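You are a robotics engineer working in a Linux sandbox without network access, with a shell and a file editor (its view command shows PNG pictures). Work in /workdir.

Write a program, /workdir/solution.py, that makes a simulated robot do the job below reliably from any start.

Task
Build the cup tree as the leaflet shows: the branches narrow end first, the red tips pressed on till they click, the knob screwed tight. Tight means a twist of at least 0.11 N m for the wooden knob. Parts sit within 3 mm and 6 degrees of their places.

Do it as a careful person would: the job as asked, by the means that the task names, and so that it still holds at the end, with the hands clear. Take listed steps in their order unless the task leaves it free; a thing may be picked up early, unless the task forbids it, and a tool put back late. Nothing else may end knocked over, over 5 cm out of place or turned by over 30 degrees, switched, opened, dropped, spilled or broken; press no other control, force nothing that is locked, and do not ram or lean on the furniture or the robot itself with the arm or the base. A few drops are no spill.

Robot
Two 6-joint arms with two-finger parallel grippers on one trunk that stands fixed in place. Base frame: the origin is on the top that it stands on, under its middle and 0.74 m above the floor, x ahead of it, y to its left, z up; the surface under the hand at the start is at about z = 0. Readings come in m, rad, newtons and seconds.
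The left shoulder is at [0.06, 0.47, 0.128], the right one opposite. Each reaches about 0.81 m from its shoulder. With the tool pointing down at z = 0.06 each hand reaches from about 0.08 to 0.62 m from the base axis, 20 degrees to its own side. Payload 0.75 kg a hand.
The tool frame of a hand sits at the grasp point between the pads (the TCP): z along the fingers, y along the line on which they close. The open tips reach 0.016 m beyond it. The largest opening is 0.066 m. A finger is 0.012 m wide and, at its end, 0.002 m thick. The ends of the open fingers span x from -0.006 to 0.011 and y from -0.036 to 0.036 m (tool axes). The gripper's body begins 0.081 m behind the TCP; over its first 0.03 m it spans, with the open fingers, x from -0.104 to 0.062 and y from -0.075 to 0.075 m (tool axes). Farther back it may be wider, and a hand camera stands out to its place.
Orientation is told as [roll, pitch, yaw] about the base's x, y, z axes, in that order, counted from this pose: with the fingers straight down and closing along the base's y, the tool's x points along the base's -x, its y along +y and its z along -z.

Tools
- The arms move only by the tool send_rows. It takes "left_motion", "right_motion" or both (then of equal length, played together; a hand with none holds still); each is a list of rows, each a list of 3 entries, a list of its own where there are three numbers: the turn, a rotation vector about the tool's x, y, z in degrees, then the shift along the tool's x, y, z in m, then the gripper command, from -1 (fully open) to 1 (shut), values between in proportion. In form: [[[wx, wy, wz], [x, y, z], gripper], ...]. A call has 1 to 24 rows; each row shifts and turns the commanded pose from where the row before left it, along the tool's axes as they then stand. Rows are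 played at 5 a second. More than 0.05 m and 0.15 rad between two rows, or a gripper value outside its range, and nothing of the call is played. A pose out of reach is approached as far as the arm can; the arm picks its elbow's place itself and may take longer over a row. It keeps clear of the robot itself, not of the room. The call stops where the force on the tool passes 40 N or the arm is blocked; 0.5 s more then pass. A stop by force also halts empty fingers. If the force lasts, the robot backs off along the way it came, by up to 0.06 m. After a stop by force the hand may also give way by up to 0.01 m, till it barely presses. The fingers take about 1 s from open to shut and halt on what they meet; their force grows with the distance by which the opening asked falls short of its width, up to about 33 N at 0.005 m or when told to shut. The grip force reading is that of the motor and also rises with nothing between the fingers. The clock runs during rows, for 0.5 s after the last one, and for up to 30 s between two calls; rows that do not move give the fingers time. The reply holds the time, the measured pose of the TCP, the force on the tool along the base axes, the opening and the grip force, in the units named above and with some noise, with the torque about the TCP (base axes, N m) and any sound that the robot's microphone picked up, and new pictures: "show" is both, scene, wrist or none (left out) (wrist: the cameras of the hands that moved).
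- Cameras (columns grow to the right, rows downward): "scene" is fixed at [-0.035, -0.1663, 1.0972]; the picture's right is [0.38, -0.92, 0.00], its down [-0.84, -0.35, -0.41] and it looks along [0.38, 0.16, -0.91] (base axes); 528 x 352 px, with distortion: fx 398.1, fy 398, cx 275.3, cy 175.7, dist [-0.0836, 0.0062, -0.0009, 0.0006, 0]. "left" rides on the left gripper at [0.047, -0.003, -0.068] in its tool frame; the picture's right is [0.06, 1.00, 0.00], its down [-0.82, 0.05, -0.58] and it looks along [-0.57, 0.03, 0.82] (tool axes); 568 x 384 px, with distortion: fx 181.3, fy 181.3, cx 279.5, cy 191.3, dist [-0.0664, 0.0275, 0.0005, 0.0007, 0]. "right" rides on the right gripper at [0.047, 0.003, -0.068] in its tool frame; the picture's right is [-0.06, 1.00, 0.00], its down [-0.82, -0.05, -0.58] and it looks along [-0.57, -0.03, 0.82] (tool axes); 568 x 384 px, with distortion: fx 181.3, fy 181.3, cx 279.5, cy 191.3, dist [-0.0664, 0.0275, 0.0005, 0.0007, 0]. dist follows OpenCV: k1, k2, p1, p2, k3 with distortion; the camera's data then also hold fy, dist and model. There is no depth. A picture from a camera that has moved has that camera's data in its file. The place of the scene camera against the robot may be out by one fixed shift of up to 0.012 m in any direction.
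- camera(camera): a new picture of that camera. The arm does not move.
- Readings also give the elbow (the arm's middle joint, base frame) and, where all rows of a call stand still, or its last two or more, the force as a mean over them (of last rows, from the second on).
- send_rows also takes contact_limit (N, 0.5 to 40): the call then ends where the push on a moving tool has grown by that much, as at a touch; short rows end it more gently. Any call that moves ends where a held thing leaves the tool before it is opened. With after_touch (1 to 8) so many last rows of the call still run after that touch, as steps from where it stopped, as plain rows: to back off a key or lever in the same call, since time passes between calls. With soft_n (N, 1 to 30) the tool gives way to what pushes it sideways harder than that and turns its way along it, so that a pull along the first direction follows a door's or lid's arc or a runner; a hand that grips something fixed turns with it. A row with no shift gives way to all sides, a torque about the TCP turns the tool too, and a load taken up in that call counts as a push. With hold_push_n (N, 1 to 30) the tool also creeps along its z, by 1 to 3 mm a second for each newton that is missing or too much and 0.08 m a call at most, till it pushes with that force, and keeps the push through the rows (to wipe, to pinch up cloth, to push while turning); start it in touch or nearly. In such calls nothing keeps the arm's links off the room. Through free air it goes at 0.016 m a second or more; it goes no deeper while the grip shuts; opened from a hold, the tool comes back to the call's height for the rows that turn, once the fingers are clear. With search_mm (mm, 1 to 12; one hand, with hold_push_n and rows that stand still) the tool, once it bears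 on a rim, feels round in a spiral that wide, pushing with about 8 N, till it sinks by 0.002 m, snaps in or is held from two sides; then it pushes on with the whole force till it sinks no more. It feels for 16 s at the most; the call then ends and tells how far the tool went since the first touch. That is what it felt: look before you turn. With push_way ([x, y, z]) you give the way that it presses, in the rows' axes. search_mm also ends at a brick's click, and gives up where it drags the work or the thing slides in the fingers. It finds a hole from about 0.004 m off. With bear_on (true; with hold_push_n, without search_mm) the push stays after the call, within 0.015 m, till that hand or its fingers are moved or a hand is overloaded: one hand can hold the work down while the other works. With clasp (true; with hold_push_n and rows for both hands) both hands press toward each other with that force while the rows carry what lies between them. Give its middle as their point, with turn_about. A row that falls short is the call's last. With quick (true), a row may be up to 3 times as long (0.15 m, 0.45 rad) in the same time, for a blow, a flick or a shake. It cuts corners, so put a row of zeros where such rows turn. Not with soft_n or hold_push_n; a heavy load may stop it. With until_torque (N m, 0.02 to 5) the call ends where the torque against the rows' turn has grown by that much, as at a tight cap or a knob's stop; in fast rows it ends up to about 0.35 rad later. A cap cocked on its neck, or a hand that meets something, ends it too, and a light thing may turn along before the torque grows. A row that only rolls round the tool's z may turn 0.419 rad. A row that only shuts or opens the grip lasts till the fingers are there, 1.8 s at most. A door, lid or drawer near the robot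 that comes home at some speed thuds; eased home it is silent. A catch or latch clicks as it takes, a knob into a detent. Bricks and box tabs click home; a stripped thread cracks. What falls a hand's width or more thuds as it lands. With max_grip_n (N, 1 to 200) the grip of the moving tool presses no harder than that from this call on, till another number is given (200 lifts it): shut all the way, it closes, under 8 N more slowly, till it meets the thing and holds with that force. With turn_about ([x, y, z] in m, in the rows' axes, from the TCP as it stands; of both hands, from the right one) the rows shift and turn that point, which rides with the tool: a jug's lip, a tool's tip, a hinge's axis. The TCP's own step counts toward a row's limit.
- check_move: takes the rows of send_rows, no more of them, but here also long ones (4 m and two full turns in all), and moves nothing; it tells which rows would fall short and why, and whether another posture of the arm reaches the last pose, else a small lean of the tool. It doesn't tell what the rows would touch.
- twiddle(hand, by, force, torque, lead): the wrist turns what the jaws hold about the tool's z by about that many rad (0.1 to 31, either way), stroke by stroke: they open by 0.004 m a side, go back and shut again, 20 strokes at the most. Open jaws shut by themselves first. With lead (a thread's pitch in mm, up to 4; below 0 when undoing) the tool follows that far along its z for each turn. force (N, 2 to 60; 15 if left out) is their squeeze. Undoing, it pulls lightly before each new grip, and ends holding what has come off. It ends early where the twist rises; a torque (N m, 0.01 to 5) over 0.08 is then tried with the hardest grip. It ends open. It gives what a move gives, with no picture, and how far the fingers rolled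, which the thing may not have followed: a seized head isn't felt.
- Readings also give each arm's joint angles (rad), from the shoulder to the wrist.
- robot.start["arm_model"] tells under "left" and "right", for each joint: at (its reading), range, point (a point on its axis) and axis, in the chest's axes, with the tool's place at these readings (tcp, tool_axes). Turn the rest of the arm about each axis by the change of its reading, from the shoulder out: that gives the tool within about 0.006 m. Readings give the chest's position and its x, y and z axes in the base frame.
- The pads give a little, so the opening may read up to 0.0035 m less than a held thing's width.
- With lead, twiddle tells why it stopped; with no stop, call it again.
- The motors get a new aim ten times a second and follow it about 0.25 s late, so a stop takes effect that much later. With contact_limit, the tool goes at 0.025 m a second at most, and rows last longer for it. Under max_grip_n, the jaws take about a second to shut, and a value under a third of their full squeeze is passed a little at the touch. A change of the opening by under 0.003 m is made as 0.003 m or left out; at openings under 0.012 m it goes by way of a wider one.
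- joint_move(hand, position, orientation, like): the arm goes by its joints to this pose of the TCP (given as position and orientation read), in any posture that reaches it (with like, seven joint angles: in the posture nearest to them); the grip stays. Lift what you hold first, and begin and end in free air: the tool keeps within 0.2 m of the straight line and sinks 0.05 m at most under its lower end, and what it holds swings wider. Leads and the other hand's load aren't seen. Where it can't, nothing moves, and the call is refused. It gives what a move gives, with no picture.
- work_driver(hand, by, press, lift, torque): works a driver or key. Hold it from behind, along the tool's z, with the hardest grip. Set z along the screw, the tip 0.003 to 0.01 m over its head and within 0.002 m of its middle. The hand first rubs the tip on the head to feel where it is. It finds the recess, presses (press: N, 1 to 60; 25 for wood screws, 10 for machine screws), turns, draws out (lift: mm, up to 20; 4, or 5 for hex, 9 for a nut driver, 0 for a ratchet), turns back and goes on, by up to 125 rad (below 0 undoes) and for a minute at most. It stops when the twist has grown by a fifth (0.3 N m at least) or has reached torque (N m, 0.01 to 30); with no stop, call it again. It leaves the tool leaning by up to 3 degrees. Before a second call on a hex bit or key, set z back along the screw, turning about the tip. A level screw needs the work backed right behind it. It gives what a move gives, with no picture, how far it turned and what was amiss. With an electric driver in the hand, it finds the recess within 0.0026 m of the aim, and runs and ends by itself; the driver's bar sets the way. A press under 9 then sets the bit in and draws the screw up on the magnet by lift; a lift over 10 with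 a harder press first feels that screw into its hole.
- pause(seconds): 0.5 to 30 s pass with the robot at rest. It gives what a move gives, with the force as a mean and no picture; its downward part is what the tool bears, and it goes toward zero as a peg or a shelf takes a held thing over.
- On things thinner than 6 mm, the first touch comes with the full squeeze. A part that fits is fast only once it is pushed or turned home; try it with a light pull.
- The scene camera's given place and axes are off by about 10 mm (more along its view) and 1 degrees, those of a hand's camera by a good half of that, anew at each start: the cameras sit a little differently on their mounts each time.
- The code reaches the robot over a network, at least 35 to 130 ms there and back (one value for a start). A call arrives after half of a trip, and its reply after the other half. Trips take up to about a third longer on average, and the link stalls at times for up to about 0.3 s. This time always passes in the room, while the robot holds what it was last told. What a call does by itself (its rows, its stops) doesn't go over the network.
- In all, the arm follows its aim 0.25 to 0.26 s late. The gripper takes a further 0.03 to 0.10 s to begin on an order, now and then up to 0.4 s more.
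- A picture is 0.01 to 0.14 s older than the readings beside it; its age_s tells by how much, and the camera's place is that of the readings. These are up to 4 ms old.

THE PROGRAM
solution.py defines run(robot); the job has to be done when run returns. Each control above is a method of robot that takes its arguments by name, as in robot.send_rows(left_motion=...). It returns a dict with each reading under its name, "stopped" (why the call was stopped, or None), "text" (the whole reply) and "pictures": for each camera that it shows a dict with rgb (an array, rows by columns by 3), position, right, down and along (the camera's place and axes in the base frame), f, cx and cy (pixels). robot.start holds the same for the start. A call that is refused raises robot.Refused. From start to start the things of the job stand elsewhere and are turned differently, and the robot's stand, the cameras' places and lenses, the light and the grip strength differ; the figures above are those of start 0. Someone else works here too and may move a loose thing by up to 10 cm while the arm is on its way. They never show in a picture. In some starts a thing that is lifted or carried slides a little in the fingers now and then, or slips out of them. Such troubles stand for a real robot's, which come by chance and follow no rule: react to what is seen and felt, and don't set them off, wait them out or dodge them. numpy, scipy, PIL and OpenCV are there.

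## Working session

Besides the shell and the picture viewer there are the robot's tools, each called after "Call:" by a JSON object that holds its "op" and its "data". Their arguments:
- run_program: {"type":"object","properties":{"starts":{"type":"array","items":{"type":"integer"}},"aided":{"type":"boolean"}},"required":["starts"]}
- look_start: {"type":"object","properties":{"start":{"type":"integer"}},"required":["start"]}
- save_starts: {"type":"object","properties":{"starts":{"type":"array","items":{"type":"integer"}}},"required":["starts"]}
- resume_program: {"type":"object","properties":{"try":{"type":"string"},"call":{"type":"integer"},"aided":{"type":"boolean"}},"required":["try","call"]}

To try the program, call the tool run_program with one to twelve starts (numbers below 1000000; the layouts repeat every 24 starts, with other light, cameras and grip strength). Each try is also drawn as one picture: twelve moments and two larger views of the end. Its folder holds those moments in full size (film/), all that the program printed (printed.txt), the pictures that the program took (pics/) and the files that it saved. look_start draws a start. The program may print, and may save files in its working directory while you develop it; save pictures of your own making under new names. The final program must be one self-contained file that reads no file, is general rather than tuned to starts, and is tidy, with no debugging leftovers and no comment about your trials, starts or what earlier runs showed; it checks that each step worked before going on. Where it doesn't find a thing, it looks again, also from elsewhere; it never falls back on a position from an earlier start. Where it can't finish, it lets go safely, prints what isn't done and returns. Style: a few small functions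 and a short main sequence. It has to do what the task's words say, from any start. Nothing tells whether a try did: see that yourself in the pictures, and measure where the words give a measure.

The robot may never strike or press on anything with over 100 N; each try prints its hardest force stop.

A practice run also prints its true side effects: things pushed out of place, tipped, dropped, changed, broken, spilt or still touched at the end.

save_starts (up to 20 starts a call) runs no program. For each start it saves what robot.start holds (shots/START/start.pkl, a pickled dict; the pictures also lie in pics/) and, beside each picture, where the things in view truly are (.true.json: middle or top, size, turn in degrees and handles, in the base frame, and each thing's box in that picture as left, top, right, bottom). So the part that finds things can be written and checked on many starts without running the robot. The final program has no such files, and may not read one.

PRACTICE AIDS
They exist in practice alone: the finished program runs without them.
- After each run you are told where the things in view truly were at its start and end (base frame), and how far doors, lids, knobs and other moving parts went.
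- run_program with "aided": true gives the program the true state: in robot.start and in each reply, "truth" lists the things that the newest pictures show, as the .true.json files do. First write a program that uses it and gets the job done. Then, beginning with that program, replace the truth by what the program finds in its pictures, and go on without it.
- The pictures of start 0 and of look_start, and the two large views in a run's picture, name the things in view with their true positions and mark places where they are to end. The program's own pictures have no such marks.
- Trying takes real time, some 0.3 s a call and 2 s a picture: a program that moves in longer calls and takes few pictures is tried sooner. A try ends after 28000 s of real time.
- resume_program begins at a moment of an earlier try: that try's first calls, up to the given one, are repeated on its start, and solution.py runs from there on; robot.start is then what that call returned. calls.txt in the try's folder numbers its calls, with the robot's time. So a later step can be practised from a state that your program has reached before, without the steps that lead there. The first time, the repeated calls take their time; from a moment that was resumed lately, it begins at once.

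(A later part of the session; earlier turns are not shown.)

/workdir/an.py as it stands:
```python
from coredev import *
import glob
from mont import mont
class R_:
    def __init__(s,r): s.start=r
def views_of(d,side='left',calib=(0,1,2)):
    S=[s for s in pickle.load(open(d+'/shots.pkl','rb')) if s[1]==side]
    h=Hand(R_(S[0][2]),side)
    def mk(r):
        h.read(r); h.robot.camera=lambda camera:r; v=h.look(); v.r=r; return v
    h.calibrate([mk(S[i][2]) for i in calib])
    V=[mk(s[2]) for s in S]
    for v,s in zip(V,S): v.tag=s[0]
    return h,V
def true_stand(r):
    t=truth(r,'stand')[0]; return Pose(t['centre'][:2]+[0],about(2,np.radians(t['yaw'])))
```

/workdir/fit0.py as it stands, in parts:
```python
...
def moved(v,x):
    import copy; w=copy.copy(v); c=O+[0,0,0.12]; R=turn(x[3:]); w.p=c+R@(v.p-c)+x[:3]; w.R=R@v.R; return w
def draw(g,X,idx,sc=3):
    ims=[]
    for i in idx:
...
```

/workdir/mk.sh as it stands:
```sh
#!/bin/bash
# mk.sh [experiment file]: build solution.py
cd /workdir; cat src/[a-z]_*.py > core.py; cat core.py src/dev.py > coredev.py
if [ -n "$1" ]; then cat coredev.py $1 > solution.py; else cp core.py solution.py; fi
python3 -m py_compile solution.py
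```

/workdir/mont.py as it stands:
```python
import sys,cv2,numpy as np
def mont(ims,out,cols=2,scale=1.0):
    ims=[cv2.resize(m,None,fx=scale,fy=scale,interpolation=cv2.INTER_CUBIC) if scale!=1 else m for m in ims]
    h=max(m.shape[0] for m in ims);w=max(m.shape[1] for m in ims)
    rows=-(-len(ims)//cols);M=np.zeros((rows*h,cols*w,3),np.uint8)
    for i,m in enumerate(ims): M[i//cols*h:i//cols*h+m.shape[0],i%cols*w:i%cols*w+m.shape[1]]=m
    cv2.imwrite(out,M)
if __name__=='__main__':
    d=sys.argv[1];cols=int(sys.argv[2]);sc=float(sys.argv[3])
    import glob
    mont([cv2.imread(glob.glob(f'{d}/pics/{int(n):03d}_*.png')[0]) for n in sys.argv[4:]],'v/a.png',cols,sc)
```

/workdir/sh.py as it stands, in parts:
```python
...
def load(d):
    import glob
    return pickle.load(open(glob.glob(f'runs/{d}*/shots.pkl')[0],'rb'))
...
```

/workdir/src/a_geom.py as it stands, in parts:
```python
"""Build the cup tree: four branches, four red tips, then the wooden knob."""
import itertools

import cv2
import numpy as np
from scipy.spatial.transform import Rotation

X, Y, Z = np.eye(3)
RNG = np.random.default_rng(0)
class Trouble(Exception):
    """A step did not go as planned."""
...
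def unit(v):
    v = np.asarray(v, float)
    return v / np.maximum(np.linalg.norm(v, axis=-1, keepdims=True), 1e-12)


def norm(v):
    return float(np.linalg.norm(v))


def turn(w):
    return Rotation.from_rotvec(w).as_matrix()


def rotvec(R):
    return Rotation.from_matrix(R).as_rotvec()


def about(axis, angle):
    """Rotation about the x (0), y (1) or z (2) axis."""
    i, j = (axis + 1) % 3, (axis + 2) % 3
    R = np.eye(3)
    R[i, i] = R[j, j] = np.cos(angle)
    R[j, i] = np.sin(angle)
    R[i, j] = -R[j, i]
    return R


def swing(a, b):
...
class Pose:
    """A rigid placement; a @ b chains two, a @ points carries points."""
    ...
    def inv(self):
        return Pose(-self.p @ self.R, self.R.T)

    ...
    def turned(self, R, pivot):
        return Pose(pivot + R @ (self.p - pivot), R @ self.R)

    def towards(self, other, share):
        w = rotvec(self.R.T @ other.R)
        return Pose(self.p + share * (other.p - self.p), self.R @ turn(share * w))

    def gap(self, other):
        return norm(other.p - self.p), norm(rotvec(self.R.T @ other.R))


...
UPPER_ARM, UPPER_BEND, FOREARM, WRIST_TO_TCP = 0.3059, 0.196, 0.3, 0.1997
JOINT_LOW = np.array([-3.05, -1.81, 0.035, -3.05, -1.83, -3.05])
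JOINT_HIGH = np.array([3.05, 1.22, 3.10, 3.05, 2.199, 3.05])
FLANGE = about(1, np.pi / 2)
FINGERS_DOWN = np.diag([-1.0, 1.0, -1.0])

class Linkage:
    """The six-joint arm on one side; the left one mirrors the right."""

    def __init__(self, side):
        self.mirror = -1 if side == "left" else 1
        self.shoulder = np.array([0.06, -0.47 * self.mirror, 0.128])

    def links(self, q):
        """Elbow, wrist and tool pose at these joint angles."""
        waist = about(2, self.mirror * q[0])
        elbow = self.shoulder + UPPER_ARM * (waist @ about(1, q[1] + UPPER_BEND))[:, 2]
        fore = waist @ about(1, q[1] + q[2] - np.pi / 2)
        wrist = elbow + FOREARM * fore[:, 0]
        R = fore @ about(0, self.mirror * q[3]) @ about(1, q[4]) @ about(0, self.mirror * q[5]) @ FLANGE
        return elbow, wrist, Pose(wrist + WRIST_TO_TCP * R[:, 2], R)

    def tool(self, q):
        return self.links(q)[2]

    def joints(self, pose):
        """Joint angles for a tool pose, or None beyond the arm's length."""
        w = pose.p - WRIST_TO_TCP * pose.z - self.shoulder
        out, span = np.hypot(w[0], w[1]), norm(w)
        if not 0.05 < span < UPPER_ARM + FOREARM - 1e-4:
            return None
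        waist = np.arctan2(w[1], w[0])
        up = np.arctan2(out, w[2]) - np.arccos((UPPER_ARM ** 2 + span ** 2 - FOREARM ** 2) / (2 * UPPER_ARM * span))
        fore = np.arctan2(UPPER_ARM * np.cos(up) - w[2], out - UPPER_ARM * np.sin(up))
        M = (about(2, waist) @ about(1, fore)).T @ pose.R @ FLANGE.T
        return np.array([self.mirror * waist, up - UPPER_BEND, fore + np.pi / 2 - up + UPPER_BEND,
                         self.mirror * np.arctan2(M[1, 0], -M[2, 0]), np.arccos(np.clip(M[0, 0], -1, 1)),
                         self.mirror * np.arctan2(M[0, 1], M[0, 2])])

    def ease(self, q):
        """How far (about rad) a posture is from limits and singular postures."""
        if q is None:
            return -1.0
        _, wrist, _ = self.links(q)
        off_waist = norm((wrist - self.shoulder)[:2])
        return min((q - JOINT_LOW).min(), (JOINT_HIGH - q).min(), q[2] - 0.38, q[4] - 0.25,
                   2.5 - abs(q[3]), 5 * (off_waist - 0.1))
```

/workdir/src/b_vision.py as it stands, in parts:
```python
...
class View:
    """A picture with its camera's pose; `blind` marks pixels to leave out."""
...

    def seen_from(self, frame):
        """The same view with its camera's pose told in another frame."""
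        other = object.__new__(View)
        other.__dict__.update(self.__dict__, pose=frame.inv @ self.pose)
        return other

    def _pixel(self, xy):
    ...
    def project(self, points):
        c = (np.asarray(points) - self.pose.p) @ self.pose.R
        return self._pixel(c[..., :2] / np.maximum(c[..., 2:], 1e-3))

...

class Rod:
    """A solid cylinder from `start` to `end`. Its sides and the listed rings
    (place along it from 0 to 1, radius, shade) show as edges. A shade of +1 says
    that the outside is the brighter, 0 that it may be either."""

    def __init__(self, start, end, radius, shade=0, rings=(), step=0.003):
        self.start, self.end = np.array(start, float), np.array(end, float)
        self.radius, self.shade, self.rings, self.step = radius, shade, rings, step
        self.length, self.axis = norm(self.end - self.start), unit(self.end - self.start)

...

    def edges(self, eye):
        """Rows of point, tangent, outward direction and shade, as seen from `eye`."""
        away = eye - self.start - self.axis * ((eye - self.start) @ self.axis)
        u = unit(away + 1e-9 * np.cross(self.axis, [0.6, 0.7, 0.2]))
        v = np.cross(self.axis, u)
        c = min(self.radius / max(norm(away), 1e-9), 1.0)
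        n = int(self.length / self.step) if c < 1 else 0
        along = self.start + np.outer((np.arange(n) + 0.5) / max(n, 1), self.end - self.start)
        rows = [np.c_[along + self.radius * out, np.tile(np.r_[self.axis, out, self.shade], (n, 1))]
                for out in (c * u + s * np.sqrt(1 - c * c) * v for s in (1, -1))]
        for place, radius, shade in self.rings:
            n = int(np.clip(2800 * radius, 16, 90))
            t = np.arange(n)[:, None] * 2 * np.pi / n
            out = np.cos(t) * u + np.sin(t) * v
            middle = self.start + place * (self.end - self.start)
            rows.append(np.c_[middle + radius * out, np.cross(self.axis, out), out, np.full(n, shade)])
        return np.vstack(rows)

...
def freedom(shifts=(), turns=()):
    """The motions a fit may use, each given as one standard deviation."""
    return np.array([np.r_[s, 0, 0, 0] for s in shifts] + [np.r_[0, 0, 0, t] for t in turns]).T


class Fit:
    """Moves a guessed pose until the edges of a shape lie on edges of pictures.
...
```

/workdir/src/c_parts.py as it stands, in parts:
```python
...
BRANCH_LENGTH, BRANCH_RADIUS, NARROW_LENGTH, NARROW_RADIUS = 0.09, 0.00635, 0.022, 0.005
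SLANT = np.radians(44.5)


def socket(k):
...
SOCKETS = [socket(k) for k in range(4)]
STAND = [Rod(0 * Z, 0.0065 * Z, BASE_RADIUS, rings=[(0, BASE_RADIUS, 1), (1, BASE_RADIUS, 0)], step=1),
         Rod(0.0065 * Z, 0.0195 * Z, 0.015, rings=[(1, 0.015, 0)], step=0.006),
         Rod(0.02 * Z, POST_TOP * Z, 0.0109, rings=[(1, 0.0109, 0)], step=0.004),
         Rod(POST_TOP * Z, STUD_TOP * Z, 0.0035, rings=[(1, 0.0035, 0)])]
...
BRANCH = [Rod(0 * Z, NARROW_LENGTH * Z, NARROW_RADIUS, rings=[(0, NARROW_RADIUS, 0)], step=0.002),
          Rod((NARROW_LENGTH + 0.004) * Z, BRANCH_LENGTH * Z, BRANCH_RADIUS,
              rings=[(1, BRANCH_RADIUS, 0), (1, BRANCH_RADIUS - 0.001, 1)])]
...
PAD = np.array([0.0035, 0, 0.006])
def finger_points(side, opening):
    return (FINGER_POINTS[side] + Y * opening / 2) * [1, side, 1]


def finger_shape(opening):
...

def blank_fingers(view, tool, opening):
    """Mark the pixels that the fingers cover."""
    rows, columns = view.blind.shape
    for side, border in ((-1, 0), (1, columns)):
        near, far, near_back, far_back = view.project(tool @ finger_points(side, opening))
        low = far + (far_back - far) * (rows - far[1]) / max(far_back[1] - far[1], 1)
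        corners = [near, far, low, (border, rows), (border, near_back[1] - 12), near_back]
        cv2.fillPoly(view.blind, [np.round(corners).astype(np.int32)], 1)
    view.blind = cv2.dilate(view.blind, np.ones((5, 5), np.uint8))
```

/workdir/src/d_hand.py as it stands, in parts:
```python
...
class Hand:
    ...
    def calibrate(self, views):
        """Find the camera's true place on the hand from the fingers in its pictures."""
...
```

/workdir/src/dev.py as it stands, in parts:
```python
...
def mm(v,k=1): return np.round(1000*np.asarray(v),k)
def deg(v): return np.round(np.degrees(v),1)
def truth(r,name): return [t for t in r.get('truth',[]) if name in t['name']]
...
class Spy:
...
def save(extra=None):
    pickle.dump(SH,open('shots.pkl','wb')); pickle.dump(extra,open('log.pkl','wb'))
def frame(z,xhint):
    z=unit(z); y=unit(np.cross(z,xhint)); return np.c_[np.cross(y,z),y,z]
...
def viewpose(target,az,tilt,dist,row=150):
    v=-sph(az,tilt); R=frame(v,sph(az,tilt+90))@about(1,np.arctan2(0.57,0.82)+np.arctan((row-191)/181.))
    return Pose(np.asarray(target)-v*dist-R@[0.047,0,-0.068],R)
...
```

```bash
cd /workdir && python3 - <<'EOF'
import re
s=open('src/a_geom.py').read()
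s=s.replace('''def about(axis, angle):
    """Rotation about the x (0), y (1) or z (2) axis."""
    i, j = (axis + 1) % 3, (axis + 2) % 3
    R = np.eye(3)
    R[i, i] = R[j, j] = np.cos(angle)
    R[j, i] = np.sin(angle)
    R[i, j] = -R[j, i]
    return R
''','''def about(axis, angle):
    """Rotation about the x (0), y (1) or z (2) axis, for one angle or an array of them."""
    i, j = (axis + 1) % 3, (axis + 2) % 3
    R = np.zeros(np.shape(angle) + (3, 3))
    R[..., axis, axis] = 1
    R[..., i, i] = R[..., j, j] = np.cos(angle)
    R[..., j, i] = np.sin(angle)
    R[..., i, j] = -R[..., j, i]
    return R
''')
i=s.index('class Linkage:')
s=s[:i]+'''class Linkage:
    """The six-joint arm on one side; the left one mirrors the right.
    `offsets` (of the joints) and `bias` (of the tool) tell how it differs from its readings."""

    def __init__(self, side):
        self.mirror = -1 if side == "left" else 1
        self.shoulder = np.array([0.06, -0.47 * self.mirror, 0.128])
        self.offsets, self.bias = np.zeros(6), Pose()

    def links(self, postures):
        """Elbow, wrist, tool position and tool axes for one posture or an array of them."""
        q = (postures + self.offsets).T
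        waist = about(2, self.mirror * q[0])
        elbow = self.shoulder + UPPER_ARM * (waist @ about(1, q[1] + UPPER_BEND))[..., 2]
        fore = waist @ about(1, q[1] + q[2] - np.pi / 2)
        wrist = elbow + FOREARM * fore[..., 0]
        R = fore @ about(0, self.mirror * q[3]) @ about(1, q[4]) @ about(0, self.mirror * q[5]) @ FLANGE
        return elbow, wrist, wrist + R @ (WRIST_TO_TCP * Z + self.bias.p), R @ self.bias.R

    def tool(self, q):
        return Pose(*self.links(q)[2:])

    def joints(self, pose):
        """Joint readings for a tool pose, or None beyond the arm's length."""
        pose = pose @ self.bias.inv
        w = pose.p - WRIST_TO_TCP * pose.z - self.shoulder
        out, span = np.hypot(w[0], w[1]), norm(w)
        if not 0.05 < span < UPPER_ARM + FOREARM - 1e-4:
            return None
        waist = np.arctan2(w[1], w[0])
        up = np.arctan2(out, w[2]) - np.arccos((UPPER_ARM ** 2 + span ** 2 - FOREARM ** 2) / (2 * UPPER_ARM * span))
        fore = np.arctan2(UPPER_ARM * np.cos(up) - w[2], out - UPPER_ARM * np.sin(up))
        M = (about(2, waist) @ about(1, fore)).T @ pose.R @ FLANGE.T
        q = [self.mirror * waist, up - UPPER_BEND, fore + np.pi / 2 - up + UPPER_BEND,
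             self.mirror * np.arctan2(M[1, 0], -M[2, 0]), np.arccos(np.clip(M[0, 0], -1, 1)),
             self.mirror * np.arctan2(M[0, 1], M[0, 2])]
        return q - self.offsets

    def ease(self, postures):
        """How far (about rad) the worst of these postures is from limits and singular postures."""
        if postures is None:
            return -1.0
        q = np.atleast_2d(postures)
        off_waist = np.linalg.norm((self.links(q)[1] - self.shoulder)[:, :2], axis=1)
        margins = [q - JOINT_LOW, JOINT_HIGH - q, q[:, 2] - 0.38, q[:, 4] - 0.25, 2.5 - abs(q[:, 3]), 5 * (off_waist - 0.1)]
        return min(margin.min() for margin in margins)

    def through(self, poses):
        """Postures for a run of poses, or None if one is out of reach or the wrist would flip."""
        postures = [self.joints(pose) for pose in poses]
        if any(q is None for q in postures) or abs(np.diff(postures, axis=0)).max(initial=0) > 1:
            return None
        return np.array(postures)
'''
open('src/a_geom.py','w').write(s)
EOF
cat > src/e_hand.py <<'EOF'


# ------------------------------------------------------------------ the hand

FULL_OPENING = 0.066
JOINT_PLAY = np.array([1.7, 5.5, 5.5, 2.2, 1.9, 1.9]) / 1000


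def picture_pose(picture):
    axes = np.c_[picture["right"], picture["down"], picture["along"]]
    return Pose(picture["position"], Rotation.from_matrix(axes).as_matrix())


def straight(start, goal, step=0.02):
    """Poses on the straight way from start to goal, both included."""
    shift, angle = start.gap(goal)
    n = max(1, int(np.ceil(max(shift / step, angle / 0.1))))
    return [start.towards(goal, k / n) for k in range(n + 1)]


class Hand:
    """One arm with its gripper and camera. `aim` is the posture it was last told, `q` the one it reads."""

    def __init__(self, robot, side):
        self.robot, self.side = robot, side
        self.motors, self.arm, self.mount = Linkage(side), Linkage(side), Pose()
        self.read(robot.start)
        self.forget_aim()
        self.grip = 1 - 2 * min(self.opening / FULL_OPENING, 1)
        self.load, self.hold = None, None

    @property
    def pose(self):
        return self.arm.tool(self.q)

    @property
    def aimed(self):
        return self.arm.tool(self.aim)

    def read(self, reply):
        self.reply = reply
        self.q = np.delete(reply[self.side + "_joint angles"], 2)
        self.force = np.array(reply[self.side + "_force"])
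        self.opening = reply[self.side + "_grip_width"]
        return reply

    def forget_aim(self):
        self.aim, self.slack = self.q.copy(), np.zeros(6)

    def play(self, postures, **options):
        """Send one row for each posture. False if the arm stopped or fell short."""
        for first in range(0, len(postures), 24):
            rows, before, told = [], self.q, self.aim
            for q in postures[first:first + 24]:
                step = self.motors.tool(self.aim).inv @ self.motors.tool(q)
                rows.append([np.degrees(rotvec(step.R)).tolist(), step.p.tolist(), float(self.grip)])
                self.aim = q
            reply = self.read(self.robot.send_rows(**{self.side + "_motion": rows}, **options))
            if reply["stopped"] or "out of reach" in reply["text"]:
                self.forget_aim()
                return False
            moved = self.q - before
            self.slack = np.clip(self.slack + (self.aim - told - moved) / JOINT_PLAY, -1, 1)
            self.slack = np.where(abs(moved) > 0.004, np.sign(moved), self.slack)
        return True

    def follow(self, corners, **options):
        """Go through these postures, along straight lines in joint space."""
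        postures = []
        for a, b in zip([self.aim] + list(corners), corners):
            for n in itertools.count(1):
                line = np.linspace(a, b, n + 1)
                poses = [self.motors.tool(q) for q in line]
                if (np.max([p.gap(q) for p, q in zip(poses, poses[1:])], 0) < [0.04, 0.135]).all():
                    break
            postures += list(line[1:])
        return self.play(postures, **options)

    def slide(self, goal, step=0.02, **options):
        """Move the commanded pose straight to the goal."""
        postures = self.arm.through(straight(self.aimed, goal, step))
        if self.arm.ease(postures) < -0.06:
            raise Trouble("the %s hand cannot go that way" % self.side)
        return self.play(postures[1:], **options)

    def shift(self, by, step=0.02, **options):
        return self.slide(self.aimed + by, step, **options)

    def steer(self, goal, step=0.015, **options):
        """Move the measured pose straight to the goal, allowing for the joints' friction."""
        wanted = self.arm.joints(goal)
        if wanted is None:
            raise Trouble("the %s hand cannot reach that far" % self.side)
        error = wanted - self.q
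        way = np.where(abs(error) > 0.0011, np.sign(error), 0)
        change = abs(way) * (error + JOINT_PLAY * (way - self.slack))
        return self.slide(self.arm.tool(self.aim + change), step, **options)

    def settle(self, goal, point=PAD, within=0.0008, tries=5):
        """Steer until a point that rides with the tool is where the goal puts it."""
        for _ in range(tries):
            if norm(self.pose @ point - goal @ point) < within and self.pose.gap(goal)[1] < 0.012:
                break
            if not self.steer(goal):
                raise Trouble("the %s hand was stopped" % self.side)

    def set_opening(self, width, **options):
        self.grip = float(np.clip(1 - 2 * width / FULL_OPENING, -1, 1))
        self.play([self.aim], **options)

    def look(self):
        """A new picture from the hand's camera."""
        picture = self.robot.camera(camera=self.side)["pictures"][self.side]
        view = View(picture, self.pose @ self.mount @ self.motors.tool(self.q).inv @ picture_pose(picture))
        view.tool, view.q, view.opening = self.pose, self.q, self.opening
        blank_fingers(view)
        return view

    def calibrate_camera(self, views):
        """Find the camera's true place on the hand from the fingers in its pictures."""
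        sights = []
        for view in views:
            local = view.seen_from(view.tool)
            local.blind = 0 * view.blind
            sights.append((local, finger_shape(view.opening), ()))
        camera = sights[0][0].pose
        free = freedom((camera.R * [0.0035, 0.0035, 0.007]).T, 0.006 * np.eye(3))
        fit = Fit(sights, Pose(), camera.p, free, search=(45, 18, 7))
        if fit.match > 0.55:
            self.mount = fit.pose.inv @ self.mount
        return fit
EOF
rm src/d_hand.py
python3 - <<'EOF'
s=open('/workdir/src/c_parts.py').read()
s=s.replace("def blank_fingers(view, tool, opening):","def blank_fingers(view):").replace("view.project(tool @ finger_points(side, opening))","view.project(view.tool @ finger_points(side, view.opening))")
open('/workdir/src/c_parts.py','w').write(s)
s=open('/workdir/an.py').read().replace('h.calibrate(','h.calibrate_camera(')
open('/workdir/an.py','w').write(s)
EOF
./mk.sh; cat > a3.py <<'EOF'
from an import *
from scipy.optimize import least_squares
# FK vs readings
E=[]
for k in range(40):
    r=pickle.load(open(f'shots/{k}/start.pkl','rb'))
    for side in('left','right'):
        h=Hand(R_(r),side); R=Rotation.from_euler("xyz", r[side + "_orientation"]).as_matrix() @ FINGERS_DOWN
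        E.append(h.pose.gap(Pose(r[side+'_position'],R)))
print('fk',mm(np.max(E,0),2),mm(np.mean(E,0),2))
D=[]
for k in range(4):
    h,V=views_of(f'runs/008_start{k}'); S=true_stand(V[0].r); d=[]
    for v in V:
        f=Fit([(v,STAND,())],S,S@[0,0,.1],freedom(0.012*np.eye(3),0.04*np.eye(3)),search=(30,12,5))
        f=Fit([(v,STAND,())],f.pose,f.pose@[0,0,.1],freedom(0.004*np.eye(3),0.02*np.eye(3)),search=(5,))
        d.append((v.q,v.tool.inv@f.pose,f.spread,f.match))
    print(np.round([x[3] for x in d],2)); D.append((S,d))
pickle.dump(D,open('v/cal.pkl','wb'))
EOF
python3 a3.py
```

```text
fk [0.73 3.67] [0.38 2.  ]
[0.7  0.68 0.7  0.75 0.7  0.75 0.77 0.7  0.7  0.67 0.69 0.7  0.76 0.68 0.68 0.75]
[0.63 0.61 0.63 0.65 0.57 0.7  0.7  0.65 0.7  0.62 0.64 0.57 0.61 0.6  0.63 0.66]
[0.71 0.66 0.7  0.69 0.66 0.67 0.74 0.78 0.68 0.68 0.69 0.77 0.63 0.69 0.74 0.69]
[0.66 0.68 0.69 0.67 0.67 0.71 0.73 0.65 0.65 0.66 0.68 0.73 0.67 0.64 0.7  0.67]
```

```bash
cd /workdir && cat > a4.py <<'EOF'
from an import *
from scipy.optimize import least_squares
E=[];C=[]
for k in range(4):
    S=pickle.load(open(f'runs/008_start{k}/shots.pkl','rb'))
    c=[]
    for _,_,r in S:
        h=Hand(R_(r),'left'); side='left'; R=Rotation.from_euler("xyz", r[side + "_orientation"]).as_matrix() @ FINGERS_DOWN
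        P=Pose(r[side+'_position'],R); E.append(h.arm.joints(P)-h.q); cp=picture_pose(r['pictures']['left']); x=P.inv@cp; y=h.pose.inv@cp
        c.append(np.r_[x.p,rotvec(x.R),y.p,rotvec(y.R)])
    print(mm(np.mean(c,0),1),mm(np.std(c,0),2))
print(mm(np.mean(E,0),2),mm(np.std(E,0),2)); print(r['left_joint angles'],r['left_position'],r['left_orientation'],r['pictures']['left']['position'],r['pictures']['left']['right'])
D=pickle.load(open('v/cal.pkl','rb'))
PIV=np.array([0,0,.1])
def fit(d,S0,sig,world):
    arm=Linkage('left')
    def res(x,d=d,raw=False):
        arm.offsets=x[:6]*sig[:6]; b=x[6:12]*sig[6:12]; arm.bias=Pose(b[:3],turn(b[3:]))
        w=x[15:18]*world
        st=Pose(S0.p+[x[12]*.05,x[13]*.05,w[0]],turn([w[1],w[2],0])@S0.R@about(2,x[14]*.3))
        out=[]
        for q,seen,sp,m in d:
            s=arm.tool(q)@seen; e=np.r_[s@PIV-st@PIV,rotvec(s.R@st.R.T)]
            out.append(e if raw else np.linalg.solve(np.linalg.cholesky(sp+np.diag([.0005]*3+[.003]*3)**2),e))
        return np.array(out) if raw else np.r_[np.concatenate(out),x]
    x=least_squares(res,np.zeros(18),loss='soft_l1',f_scale=2).x
    return x,res
sig=np.r_[.02,.02,.02,.03,.03,.03,.003,.003,.003,.01,.01,.01]
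for world in ([0,0,0],[.002,.005,.005],[.01,.03,.03]):
  for n in (5,8,15):
    R=[]
    for S,d in D:
        for rep in range(3):
            idx=np.random.default_rng(rep).permutation(16)
            x,res=fit([d[i] for i in idx[:n]],S,sig,np.array(world)); R+=list(res(x,[d[i] for i in idx[n:]],True))
        if n==15: print('   ',mm(x[:12]*sig),mm(x[12:14]*.05),mm(x[14]*.3),mm(x[15:]*world))
    print(world,n,mm(np.sqrt(np.mean(np.square(R),0)),2))
EOF
python3 a4.py
```

```text
[  47.    -2.8  -68.4 -490.6 -460.9 1458.2   47.    -2.8  -68.2 -491.7 -461.7 1457.3] [0.26 0.25 0.19 0.99 1.04 1.02 0.25 0.3  0.39 1.34 1.2  0.96]
[  47.    -2.9  -68.3 -490.2 -461.5 1460.4   47.    -3.   -68.2 -490.6 -462.1 1459.4] [0.16 0.21 0.21 1.6  0.87 1.19 0.25 0.26 0.32 1.53 1.09 1.73]
[  47.    -2.7  -68.3 -490.5 -461.4 1459.7   47.1   -2.9  -68.1 -490.9 -462.  1458.4] [0.33 0.25 0.39 1.38 1.39 1.31 0.3  0.2  0.46 1.05 1.   1.24]
[  47.    -2.9  -68.2 -490.3 -461.7 1460.4   46.9   -3.   -68.3 -490.5 -462.2 1459.2] [0.3  0.26 0.18 1.12 1.04 1.2  0.35 0.3  0.34 0.95 1.06 1.01]
[-0.03  0.01  0.14  0.01 -0.06  0.81] [0.66 1.   1.29 1.18 1.36 0.9 ]
[1.145, -0.03, 0.0, 1.443, -0.061, 1.574, 0.607] [0.2271, 0.1312, 0.2799] [-0.04, -0.162, -0.529] [0.1775 0.1597 0.3398] [ 0.4574  0.888  -0.0472]
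[0, 0, 0] 5 [0.66 0.5  1.02 5.3  5.96 8.93]
[0, 0, 0] 8 [0.47 0.47 0.89 4.88 5.16 9.01]
    [ -0.2   2.3  -1.6 -32.9  13.1  15.6  -2.6   0.2  -0.4  -0.5   2.2  -1.7] [1.1 1.8] 13.8 [0. 0. 0.]
    [  0.6   4.9  -1.4   2.2 -40.7  21.8  -1.5   0.1   0.3   0.5   1.6  -2.3] [ 8.9 -1.4] -1.0 [0. 0. 0.]
    [ -1.1   1.1  -2.5  47.7 -15.5   9.3  -2.4   0.1  -0.4   3.3   8.9  -1. ] [-0.8 -5.9] -12.0 [0. 0. 0.]
    [  3.3   2.4  -0.5 -10.3  -6.7  23.5  -1.8  -0.1   0.   -5.4   1.7  -2.4] [ 1.8 -0.4] -8.8 [0. 0. 0.]
[0, 0, 0] 15 [ 0.32  0.31  0.98  4.8   3.9  15.49]
[0.002, 0.005, 0.005] 5 [0.66 0.48 1.02 5.42 5.83 8.94]
[0.002, 0.005, 0.005] 8 [0.45 0.46 0.9  4.59 4.83 9.03]
    [  0.2  -3.2   0.2 -34.1  11.   15.8  -2.5   0.2  -0.1  -0.6   1.7  -1.7] [2.  1.3] 13.8 [ 0.9 -4.2 -4.6]
    [  0.3  -4.    4.    4.1 -46.3  20.4  -1.4   0.1   1.1   0.6   0.8  -2.2] [ 8.7 -3.2] -1.9 [ 0.8 -9.7 -1.3]
    [ -0.5  -5.   -2.3  46.5 -16.1   9.1  -2.3   0.2  -0.1   3.4   8.3  -1. ] [ 0.1 -6.4] -12.5 [ 2.2 -3.9 -5.6]
    [  3.2  -0.9   4.6 -10.3 -12.6  22.9  -1.7  -0.1   0.9  -5.2   1.4  -2.4] [ 2.4 -1.5] -9.0 [-1.  -3.7 -2.3]
[0.002, 0.005, 0.005] 15 [ 0.34  0.27  0.98  4.14  2.72 15.06]
[0.01, 0.03, 0.03] 5 [0.7  0.53 1.07 5.53 5.11 9.02]
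[0.01, 0.03, 0.03] 8 [0.45 0.48 0.93 4.14 4.15 9.15]
    [  0.5 -11.5  -1.  -33.8  12.5  17.2  -2.3   0.2  -0.   -0.6   0.9  -1.8] [2.3 0.5] 14.9 [  4.  -11.2  -8.9]
    [  0.1 -11.6   3.4   4.5 -45.4  19.5  -1.3   0.1   1.1   0.6   0.1  -2.1] [ 8.9 -4. ] -2.8 [  3.6 -16.8  -3.8]
    [  0.5 -21.4  -1.4  47.2 -16.3  11.6  -2.    0.1   0.1   3.3   6.8  -1.3] [ 0.6 -8.2] -10.9 [  9.  -16.3 -15.1]
    [  3.2  -3.8   6.8 -10.1 -15.   22.7  -1.7  -0.    1.3  -5.1   1.1  -2.4] [ 2.7 -2.1] -9.0 [-0.8 -6.6 -3.9]
[0.01, 0.03, 0.03] 15 [ 0.33  0.27  0.94  3.44  1.87 15.24]
```

```bash
cd /workdir && ls runs/006_start0 runs/006_start0/film; python3 - <<'EOF'
import cv2,glob
fs=sorted(glob.glob('runs/006_start0/film/*'))
print([cv2.imread(f).shape for f in fs[:2]])
from mont import mont
mont([cv2.imread(fs[i]) for i in (2,5,8,11)],'v/a.png',2)
EOF
```

```text
runs/006_start0:
calls.txt
film
film.png
log.pkl
pics
printed.txt
shots.pkl
solution.py

runs/006_start0/film:
00_0s.png
01_6s.png
02_11s.png
03_23s.png
04_29s.png
05_34s.png
06_42s.png
07_47s.png
08_53s.png
09_65s.png
10_70s.png
11_71s.png
[(400, 640, 3), (400, 640, 3)]
```

View /workdir/v/a.png

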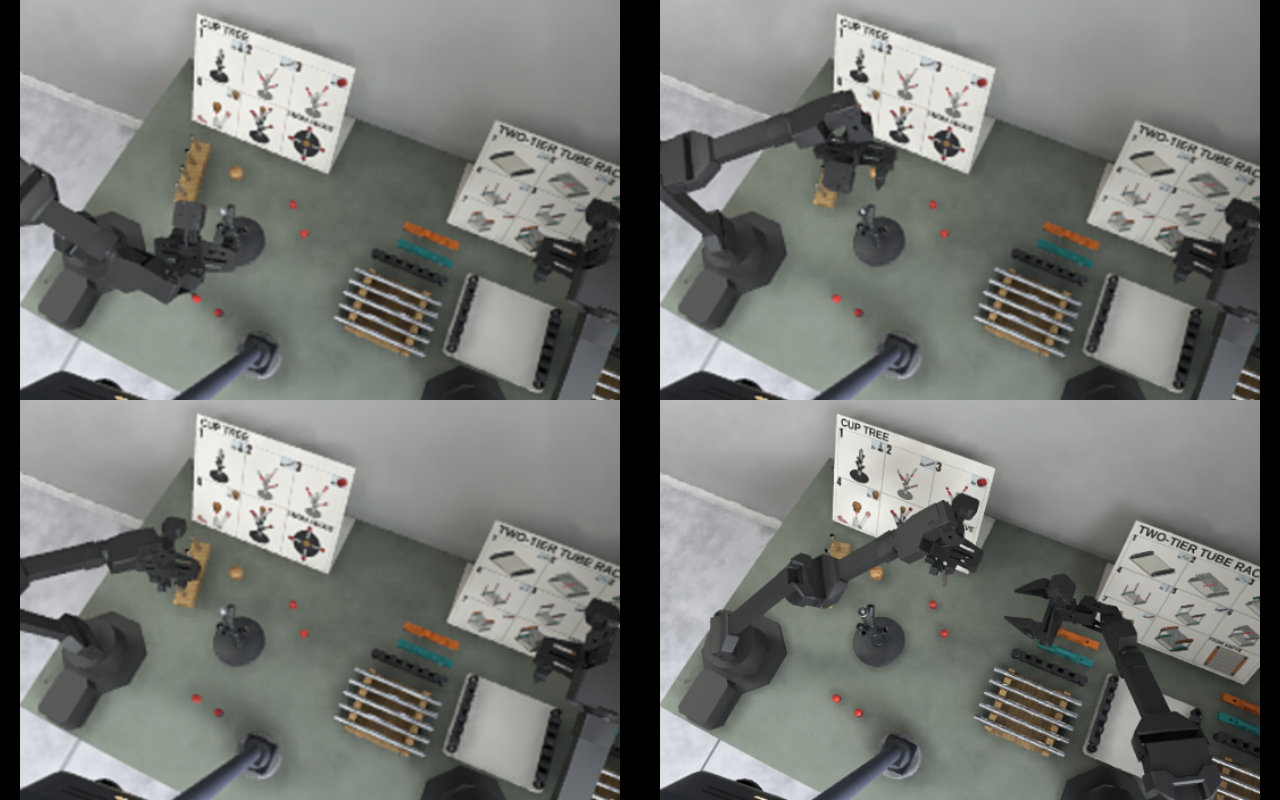

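```bash
cd /workdir && python3 - <<'EOF'
s=open('src/a_geom.py').read()
s=s.replace('''from scipy.spatial.transform import Rotation
''','''from scipy.optimize import least_squares
from scipy.sparse.csgraph import dijkstra
from scipy.spatial.transform import Rotation
''')
open('src/a_geom.py','w').write(s)
s=open('src/b_vision.py').read()
s=s.replace('''    def edges(self, eye):
        """Rows of point''','''    def distance(self, points):
        w = points - (self.start + self.end) / 2
        along = w @ self.axis
        across = np.sqrt(np.maximum((w * w).sum(-1) - along ** 2, 0))
        return beyond(np.stack([abs(along) - self.length / 2, across - self.radius], -1))

    def edges(self, eye):
        """Rows of point''')
s=s.replace('''class Rod:
''','''def beyond(excess):
    """Signed distance from a solid, given how far a point lies outside each pair of its faces."""
    return np.sqrt((np.maximum(excess, 0) ** 2).sum(-1)) + np.minimum(excess.max(-1), 0)


class Block:
    """A box with its middle at `pose`."""

    def __init__(self, pose, size):
        self.pose, self.size = pose, np.array(size, float)

    def distance(self, points):
        return beyond(abs((points - self.pose.p) @ self.pose.R) - self.size / 2)


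class Rod:
''')
open('src/b_vision.py','w').write(s)
s=open('src/e_hand.py').read()
s=s.replace('''        self.motors, self.arm, self.mount = Linkage(side), Linkage(side), Pose()
        self.read(robot.start)
        self.forget_aim()
''','''        self.motors, self.arm = Linkage(side), Linkage(side)
        self.read(robot.start)
        self.forget_aim()
        self.camera = self.pose.inv @ picture_pose(robot.start["pictures"][side])
''')
s=s.replace('''        view = View(picture, self.pose @ self.mount @ self.motors.tool(self.q).inv @ picture_pose(picture))''','''        view = View(picture, self.pose @ self.camera)''')
s=s.replace('''        self.load, self.hold = None, None
''','''        self.hold = None
''')
i=s.index('    def calibrate_camera')
s=s[:i]+'''    def calibrate_camera(self, views):
        """Find the camera's true place on the hand from the fingers in its pictures."""
        sights = []
        for view in views:
            local = view.moved_to(self.camera)
            local.blind = 0 * view.blind
            sights.append((local, finger_shape(view.opening), ()))
        free = freedom((self.camera.R * [0.0035, 0.0035, 0.007]).T, 0.006 * np.eye(3))
        fit = Fit(sights, Pose(), self.camera.p, free, search=(45, 18, 7))
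        if fit.match > 0.55:
            self.camera = fit.pose.inv @ self.camera
        return fit

    def calibrate_arm(self, sightings, stand):
        """Fit the arm's errors to sightings of the stand: (posture, stand in the tool's frame, spread).
        Returns the stand's pose."""
        def errors(x):
            e = x[:12] * ARM_ERRORS
            self.arm.offsets, self.arm.bias = e[:6], Pose(e[6:9], turn(e[9:]))
            upright = Pose(stand.p + 0.03 * np.r_[x[12:14], 0], stand.R @ about(2, 0.2 * x[14]))
            rows = [x]
            for q, seen, spread in sightings:
                found = self.arm.tool(q) @ seen
                miss = np.r_[found @ STAND_MIDDLE - upright @ STAND_MIDDLE, rotvec(found.R @ upright.R.T)]
                rows.append(np.linalg.solve(np.linalg.cholesky(spread + ARM_NOISE), miss))
            return np.concatenate(rows), upright
        return errors(least_squares(lambda x: errors(x)[0], np.zeros(15), loss="soft_l1", f_scale=2).x)[1]
'''
s=s.replace('''JOINT_PLAY = np.array([1.7, 5.5, 5.5, 2.2, 1.9, 1.9]) / 1000
''','''JOINT_PLAY = np.array([1.7, 5.5, 5.5, 2.2, 1.9, 1.9]) / 1000
ARM_ERRORS = np.repeat([0.015, 0.03, 0.003, 0.008], 3)
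ARM_NOISE = np.diag(np.repeat([0.0005, 0.003], 3) ** 2)
''')
open('src/e_hand.py','w').write(s)
s=open('src/b_vision.py').read()
s=s.replace('''    def seen_from(self, frame):
        """The same view with its camera's pose told in another frame."""
        other = object.__new__(View)
        other.__dict__.update(self.__dict__, pose=frame.inv @ self.pose)
        return other
''','''    def moved_to(self, pose):
        """The same picture with another camera pose."""
        other = copy.copy(self)
        other.pose = pose
        return other
''')
open('src/b_vision.py','w').write(s)
s=open('src/a_geom.py').read().replace('import itertools\n','import copy\nimport itertools\n'); open('src/a_geom.py','w').write(s)
s=open('src/c_parts.py').read()
s=s.replace('SLANT = np.radians(44.5)\n','SLANT = np.radians(44.5)\nSTAND_MIDDLE = 0.1 * Z\n')
open('src/c_parts.py','w').write(s)
EOF
cat > src/f_plan.py <<'EOF'


# ------------------------------------------------------------- finding a way

# Spheres (x, y, z, radius) that cover the gripper's body, and those of one finger.
BODY_SPHERES = np.array(
    [(x, y, -0.103, 0.024) for x in (-0.035, 0, 0.036) for y in (-0.053, -0.018, 0.018, 0.053)]
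    + [(x, y, z, 0.027) for x in (-0.08, -0.055) for y in (-0.02, 0.02) for z in (-0.106, -0.135, -0.16)]
    + [(0.045, 0, -0.085, 0.022), (0, 0, -0.145, 0.055), (0, 0, -0.2, 0.048)])
FINGER_SPHERES = np.array([(0.0015, 0.002, 0.013, 0.004), (0.0065, 0.002, 0.013, 0.004), (0.003, 0.004, 0.005, 0.007),
                           (0.002, 0.005, -0.005, 0.01), (0, 0.007, -0.018, 0.014), (-0.002, 0.01, -0.037, 0.02),
                           (-0.002, 0.012, -0.06, 0.026)])
JOINT_WEIGHT = np.array([0.45, 0.45, 0.35, 0.16, 0.2, 0.1])
ROOM = 0.022


class Space:
    """The room that one arm has among obstacles, with this opening and what the hand holds."""

    def __init__(self, arm, obstacles, opening, carried=()):
        self.arm, self.obstacles = arm, obstacles
        fingers = [(FINGER_SPHERES + [0, opening / 2, 0, 0]) * [1, side, 1, 1] for side in (-1, 1)]
        self.spheres = np.vstack([BODY_SPHERES, *fingers, *carried])

    def clearance(self, postures):
        """The least distance to the table or an obstacle for each posture."""
        elbow, wrist, p, R = self.arm.links(np.atleast_2d(postures))
        links = [elbow + (wrist - elbow) * t for t in (0, 0.2, 0.4, 0.6, 0.8)]
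        centres = np.concatenate([p[:, None] + self.spheres[:, :3] @ R.transpose(0, 2, 1), np.stack(links, 1)], 1)
        radii = np.r_[self.spheres[:, 3], [0.048] * len(links)]
        gaps = [centres[..., 2]] + [thing.distance(centres) for thing in self.obstacles]
        return (np.min(gaps, 0) - radii).min(1)

    def room(self, poses):
        """Postures for a run of poses and the least clearance on it; -1 where the arm is not at ease."""
        postures = self.arm.through(poses)
        return postures, self.clearance(postures).min() if self.arm.ease(postures) > 0.04 else -1

    def route(self, start, goal):
        """The corners of a short clear way between two postures."""
        ends = np.array([start, goal])
        slack = np.minimum(self.clearance(ends) - 0.002, ROOM)

        def clear(a, b):
            line = np.linspace(a, b, 2 + int(norm((b - a) * JOINT_WEIGHT) / 0.01))
            from_ends = np.linalg.norm((line[:, None] - ends) * JOINT_WEIGHT, axis=2)
            needed = np.minimum((slack + 0.15 * from_ends).min(1), ROOM)
            return self.arm.ease(line) > min(self.arm.ease(ends), 0.03) - 0.02 and (self.clearance(line) > needed).all()

        if clear(start, goal):
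            return [goal]
        for spread in (0.25, 0.5, 0.8):
            nodes = np.vstack([ends, self._waypoints(ends, spread)])
            length = np.linalg.norm((nodes[:, None] - nodes) * JOINT_WEIGHT, axis=2) + 0.02
            checked = set()
            for _ in range(150):
                way, before = [1], dijkstra(length, indices=0, return_predecessors=True)[1]
                while way[0] > 0:
                    way.insert(0, before[way[0]])
                if way[0] < 0:
                    break
                for i, j in zip(way, way[1:]):
                    if (i, j) not in checked and not clear(nodes[i], nodes[j]):
                        length[i, j] = length[j, i] = 0
                        break
                    checked.add((i, j))
                else:
                    return list(nodes[way[1:]])
        raise Trouble("no clear way for the arm")

    def _waypoints(self, ends, spread):
        backed = [self.arm.joints(pose + far * way) for pose in map(self.arm.tool, ends)
                  for way in (Z, -pose.z, unit(Z - pose.z)) for far in (0.03, 0.07, 0.13)]
        between = ends[0] + RNG.random((80, 1)) * (ends[1] - ends[0]) + spread * RNG.normal(size=(80, 6))
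        nodes = np.array([q for q in backed + list(between) if self.arm.ease(q) > 0.03] + [ends[0]])
        return nodes[self.clearance(nodes) > ROOM / 2][:45]
EOF
cat > ex/common.py <<'EOF'

def world_truth(r):
    obs=[Block(Pose([-.15,0,.6]),[.36,.07,1.2]),Rod(0*Z,.06*Z,.05)]
    for t in r['truth']:
        c=np.array(t['centre']); n=t['name']
        if n=='leaflet':
            f=about(2,np.radians(t['yaw']+90))
            obs.append(Block(Pose(c+f@[-.043,0,0],f@about(1,np.radians(20))),[.012,.42,.285]))
        elif 'holder' in n or 'rack' in n: obs.append(Block(Pose(c,about(2,np.radians(t['yaw']))),t['size']))
        elif 'knob' in n or 'cap' in n: obs.append(Rod(c*[1,1,0],c*[1,1,2],t['size'][0]/2))
    return obs
def placed(shape,pose): return [r.placed(pose) for r in shape]
def holding(alpha,h): return Pose(PAD+h*np.array([np.sin(alpha),0,np.cos(alpha)]),about(1,alpha+np.pi))
def spheres(hold,length,radius): return [np.r_[hold@(z*Z),radius] for z in np.linspace(radius,length-radius,int(length/radius/1.5)+1)]
def go(h,q,space):
    if not h.follow(space.route(h.aim,q)): raise Trouble('stopped')
def tour(h,stand,obs,n=7):
    sp=Space(h.arm,obs+placed(STAND,stand),.066); c=[]
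    while len(c)<80:
        g=viewpose(stand@[0,0,0.11],RNG.uniform(0,360),RNG.uniform(0,55),RNG.uniform(0.21,0.26),120); g=g.turned(turn(g.z*RNG.normal()*0.25),g.p)
        q,room=sp.room([g])
        if room>.04: c.append(q[0])
    c=np.array(c); ch=[c[np.argmin(np.linalg.norm(c-h.q,axis=1))]]
    while len(ch)<n: ch.append(c[np.argmax(np.min([np.linalg.norm((c-x)*[1,1,1,1,1,.4],axis=1) for x in ch],0))])
    V=[]
    while ch:
        q=ch.pop(int(np.argmin([norm((x-h.q)*JOINT_WEIGHT) for x in ch]))); go(h,q,sp); V.append(h.look())
    f=h.calibrate_camera(V[:3]); S=[]; ms=[]
    for v in V:
        v.pose=v.tool@h.camera
        f=Fit([(v,STAND,())],stand,stand@STAND_MIDDLE,freedom(0.012*np.eye(3),0.04*np.eye(3)),search=(30,12,5))
        f=Fit([(v,STAND,())],f.pose,f.pose@STAND_MIDDLE,freedom(0.004*np.eye(3),0.02*np.eye(3)),search=(5,)); ms.append(f.match)
        if f.match>.5: S.append((v.q,v.tool.inv@f.pose,f.spread))
    st=h.calibrate_arm(S,stand); print('tour',np.round(ms,2),mm(h.arm.offsets),mm(h.arm.bias.p),mm(st.p-stand.p))
    return st
def best(h,space,target,hold,offs,cost=lambda pose:0):
    out=[]
    for psi in np.radians(np.arange(0,360,10)):
        g=target@Pose(R=about(2,psi))@hold.inv
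        q,room=space.room([g+o*target.z for o in offs])
        if room>0.0: out.append((min(room,.012)*100+min(h.arm.ease(q),.3)*3-cost(g),psi,q,room,g))
    return max(out,key=lambda x:x[0]) if out else None
def tr_pose(t): return t['centre'],t['tilt'],t['yaw']
EOF
cat > ex/e2.py <<'EOF'
def pick(robot,L,obs,stand,B,i,alpha):
    b=B[i]; others=[r for j,x in enumerate(B) if j!=i and x is not None for r in placed(BRANCH,x)]
    hold=holding(alpha,.074); L.set_opening(.03)
    r=best(L,Space(L.arm,obs+others+stand,.03),b,hold,[.045,.02,0]); g=r[4]; print('pick psi',deg(r[1]),mm(r[3]))
    go(L,r[2][0],Space(L.arm,obs+others+stand+placed(BRANCH,b),.03))
    for up in (.045,.025):
        L.settle(g+up*Z,within=.002); v=L.look()
        f=Fit([(v,BRANCH,others)],b,b@(.08*Z),freedom([.004*X,.004*Y,.001*Z],[.01*X,.01*Y]),search=(14,5)); print('  branch',round(f.match,2),f.count,mm(f.pose@(.074*Z)-b@(.074*Z)))
        g=g+(f.pose@(.074*Z)-b@(.074*Z))*[1,1,0]; b=b+(f.pose@(.074*Z)-b@(.074*Z))*[1,1,0]
    L.steer(g); L.settle(g); L.set_opening(0); print('  grip',L.opening); hold=L.pose.inv@b
    L.shift(.03*Z,.01); V=[L.look()]; L.shift(.04*Z); V.append(L.look()); B[i]=None
    return hold,V
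def inhand(L,V,hold):
    f=Fit([(v.moved_to(L.camera),BRANCH,()) for v in V],hold,PAD,freedom([.002*X,.0007*Y,.002*Z],[.006*X,.03*Y,.006*Z]),search=(10,4))
    print('  hold',round(f.match,2),f.count,'tip',mm(f.pose.p),mm(f.pose.p-hold.p),deg(rotvec(f.pose.R@hold.R.T)),mm(np.sqrt(np.diag(f.spread)))); return f.pose
def run(robot):
    robot=Spy(robot); L=Hand(robot,'left'); r0=robot.start; obs=world_truth(r0)
    t=truth(r0,'stand')[0]; S=tour(L,Pose(t['centre'][:2]+[0],about(2,np.radians(t['yaw']))),obs)
    B=[Pose(np.array(t['centre'])-.045*Z) for t in truth(r0,'steel branch')]
    alpha=np.radians(20); shape=list(STAND); done=0
    try:
      for k in range(4):
        sp=Space(L.arm,obs+placed(shape,S),.012)
        cost=lambda g:-g.R[:,0]@(S@SOCKETS[k]).R[:,0]
        r=best(L,sp,S@SOCKETS[k],holding(alpha,.074),[.02,0,-.022],cost); print('socket',k,r and (deg(r[1]),mm(r[3]),round(L.arm.ease(r[2]),2)))
        if r is None or done==2: continue
        robot.tag=f'pick{k}'; hold,V=pick(robot,L,obs,placed(shape,S),B,done,alpha); hold=inhand(L,V,hold); robot.tag=f'ins{k}'
        r=best(L,sp,S@SOCKETS[k],hold,[.02,0,-.022],cost); roll=Pose(R=about(2,r[1]))
        go(L,r[2][0],Space(L.arm,obs+placed(shape,S)+[r for x in B if x for r in placed(BRANCH,x)],.012,spheres(hold,.09,.0064)))
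        for gap in (.02,.008,.003):
            L.settle(S@SOCKETS[k]@roll@Pose(gap*Z)@hold.inv,hold.p); v=L.look(); V.append(v); hold=inhand(L,V,hold)
            f=Fit([(v,shape,placed(BRANCH,L.pose@hold))],S,S@STAND_MIDDLE,freedom([.003*X,.003*Y,.0015*Z],[.008*X,.008*Y,.02*Z])); S=f.pose
            print(' gap',gap,round(f.match,2),'tip in socket',mm((S@SOCKETS[k]).inv@(L.pose@hold.p)),deg(np.cross((S@SOCKETS[k]).z,(L.pose@hold).z)))
        M=S@SOCKETS[k]; L.settle(M@roll@Pose(.002*Z)@hold.inv,hold.p,.0005); f0=L.force
        for n in range(14):
            ok=L.shift(-.003*M.z); F=(L.force-f0)@M.R
            print('   push',n,mm(M.inv@(L.pose@hold.p)),mm(M.inv@(L.aimed@hold.p)),np.round(F,1))
            if n in(3,8): L.look()
            if not ok or F[2]>16: break
        L.look(); print([tr_pose(t) for t in robot.truth if 'steel' in t['name'] or 'stand' in t['name']])
        L.steer(L.pose); L.set_opening(.025); L.shift(-.03*L.pose.z); L.look(); print([tr_pose(t) for t in robot.truth if 'steel' in t['name'] or 'stand' in t['name']])
        shape+=placed(BRANCH,SOCKETS[k]@Pose(-.022*Z))[1:]; done+=1
    finally: save()
EOF
cat > mk.sh <<'EOF'
#!/bin/bash
# mk.sh [experiment files]: build solution.py
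cd /workdir; cat src/[a-z]_*.py > core.py; cat core.py src/dev.py > coredev.py
if [ -n "$1" ]; then cat coredev.py "$@" > solution.py; else cp core.py solution.py; fi
python3 -m py_compile solution.py
EOF
./mk.sh ex/common.py ex/e2.py
```

```text
(no output)
```

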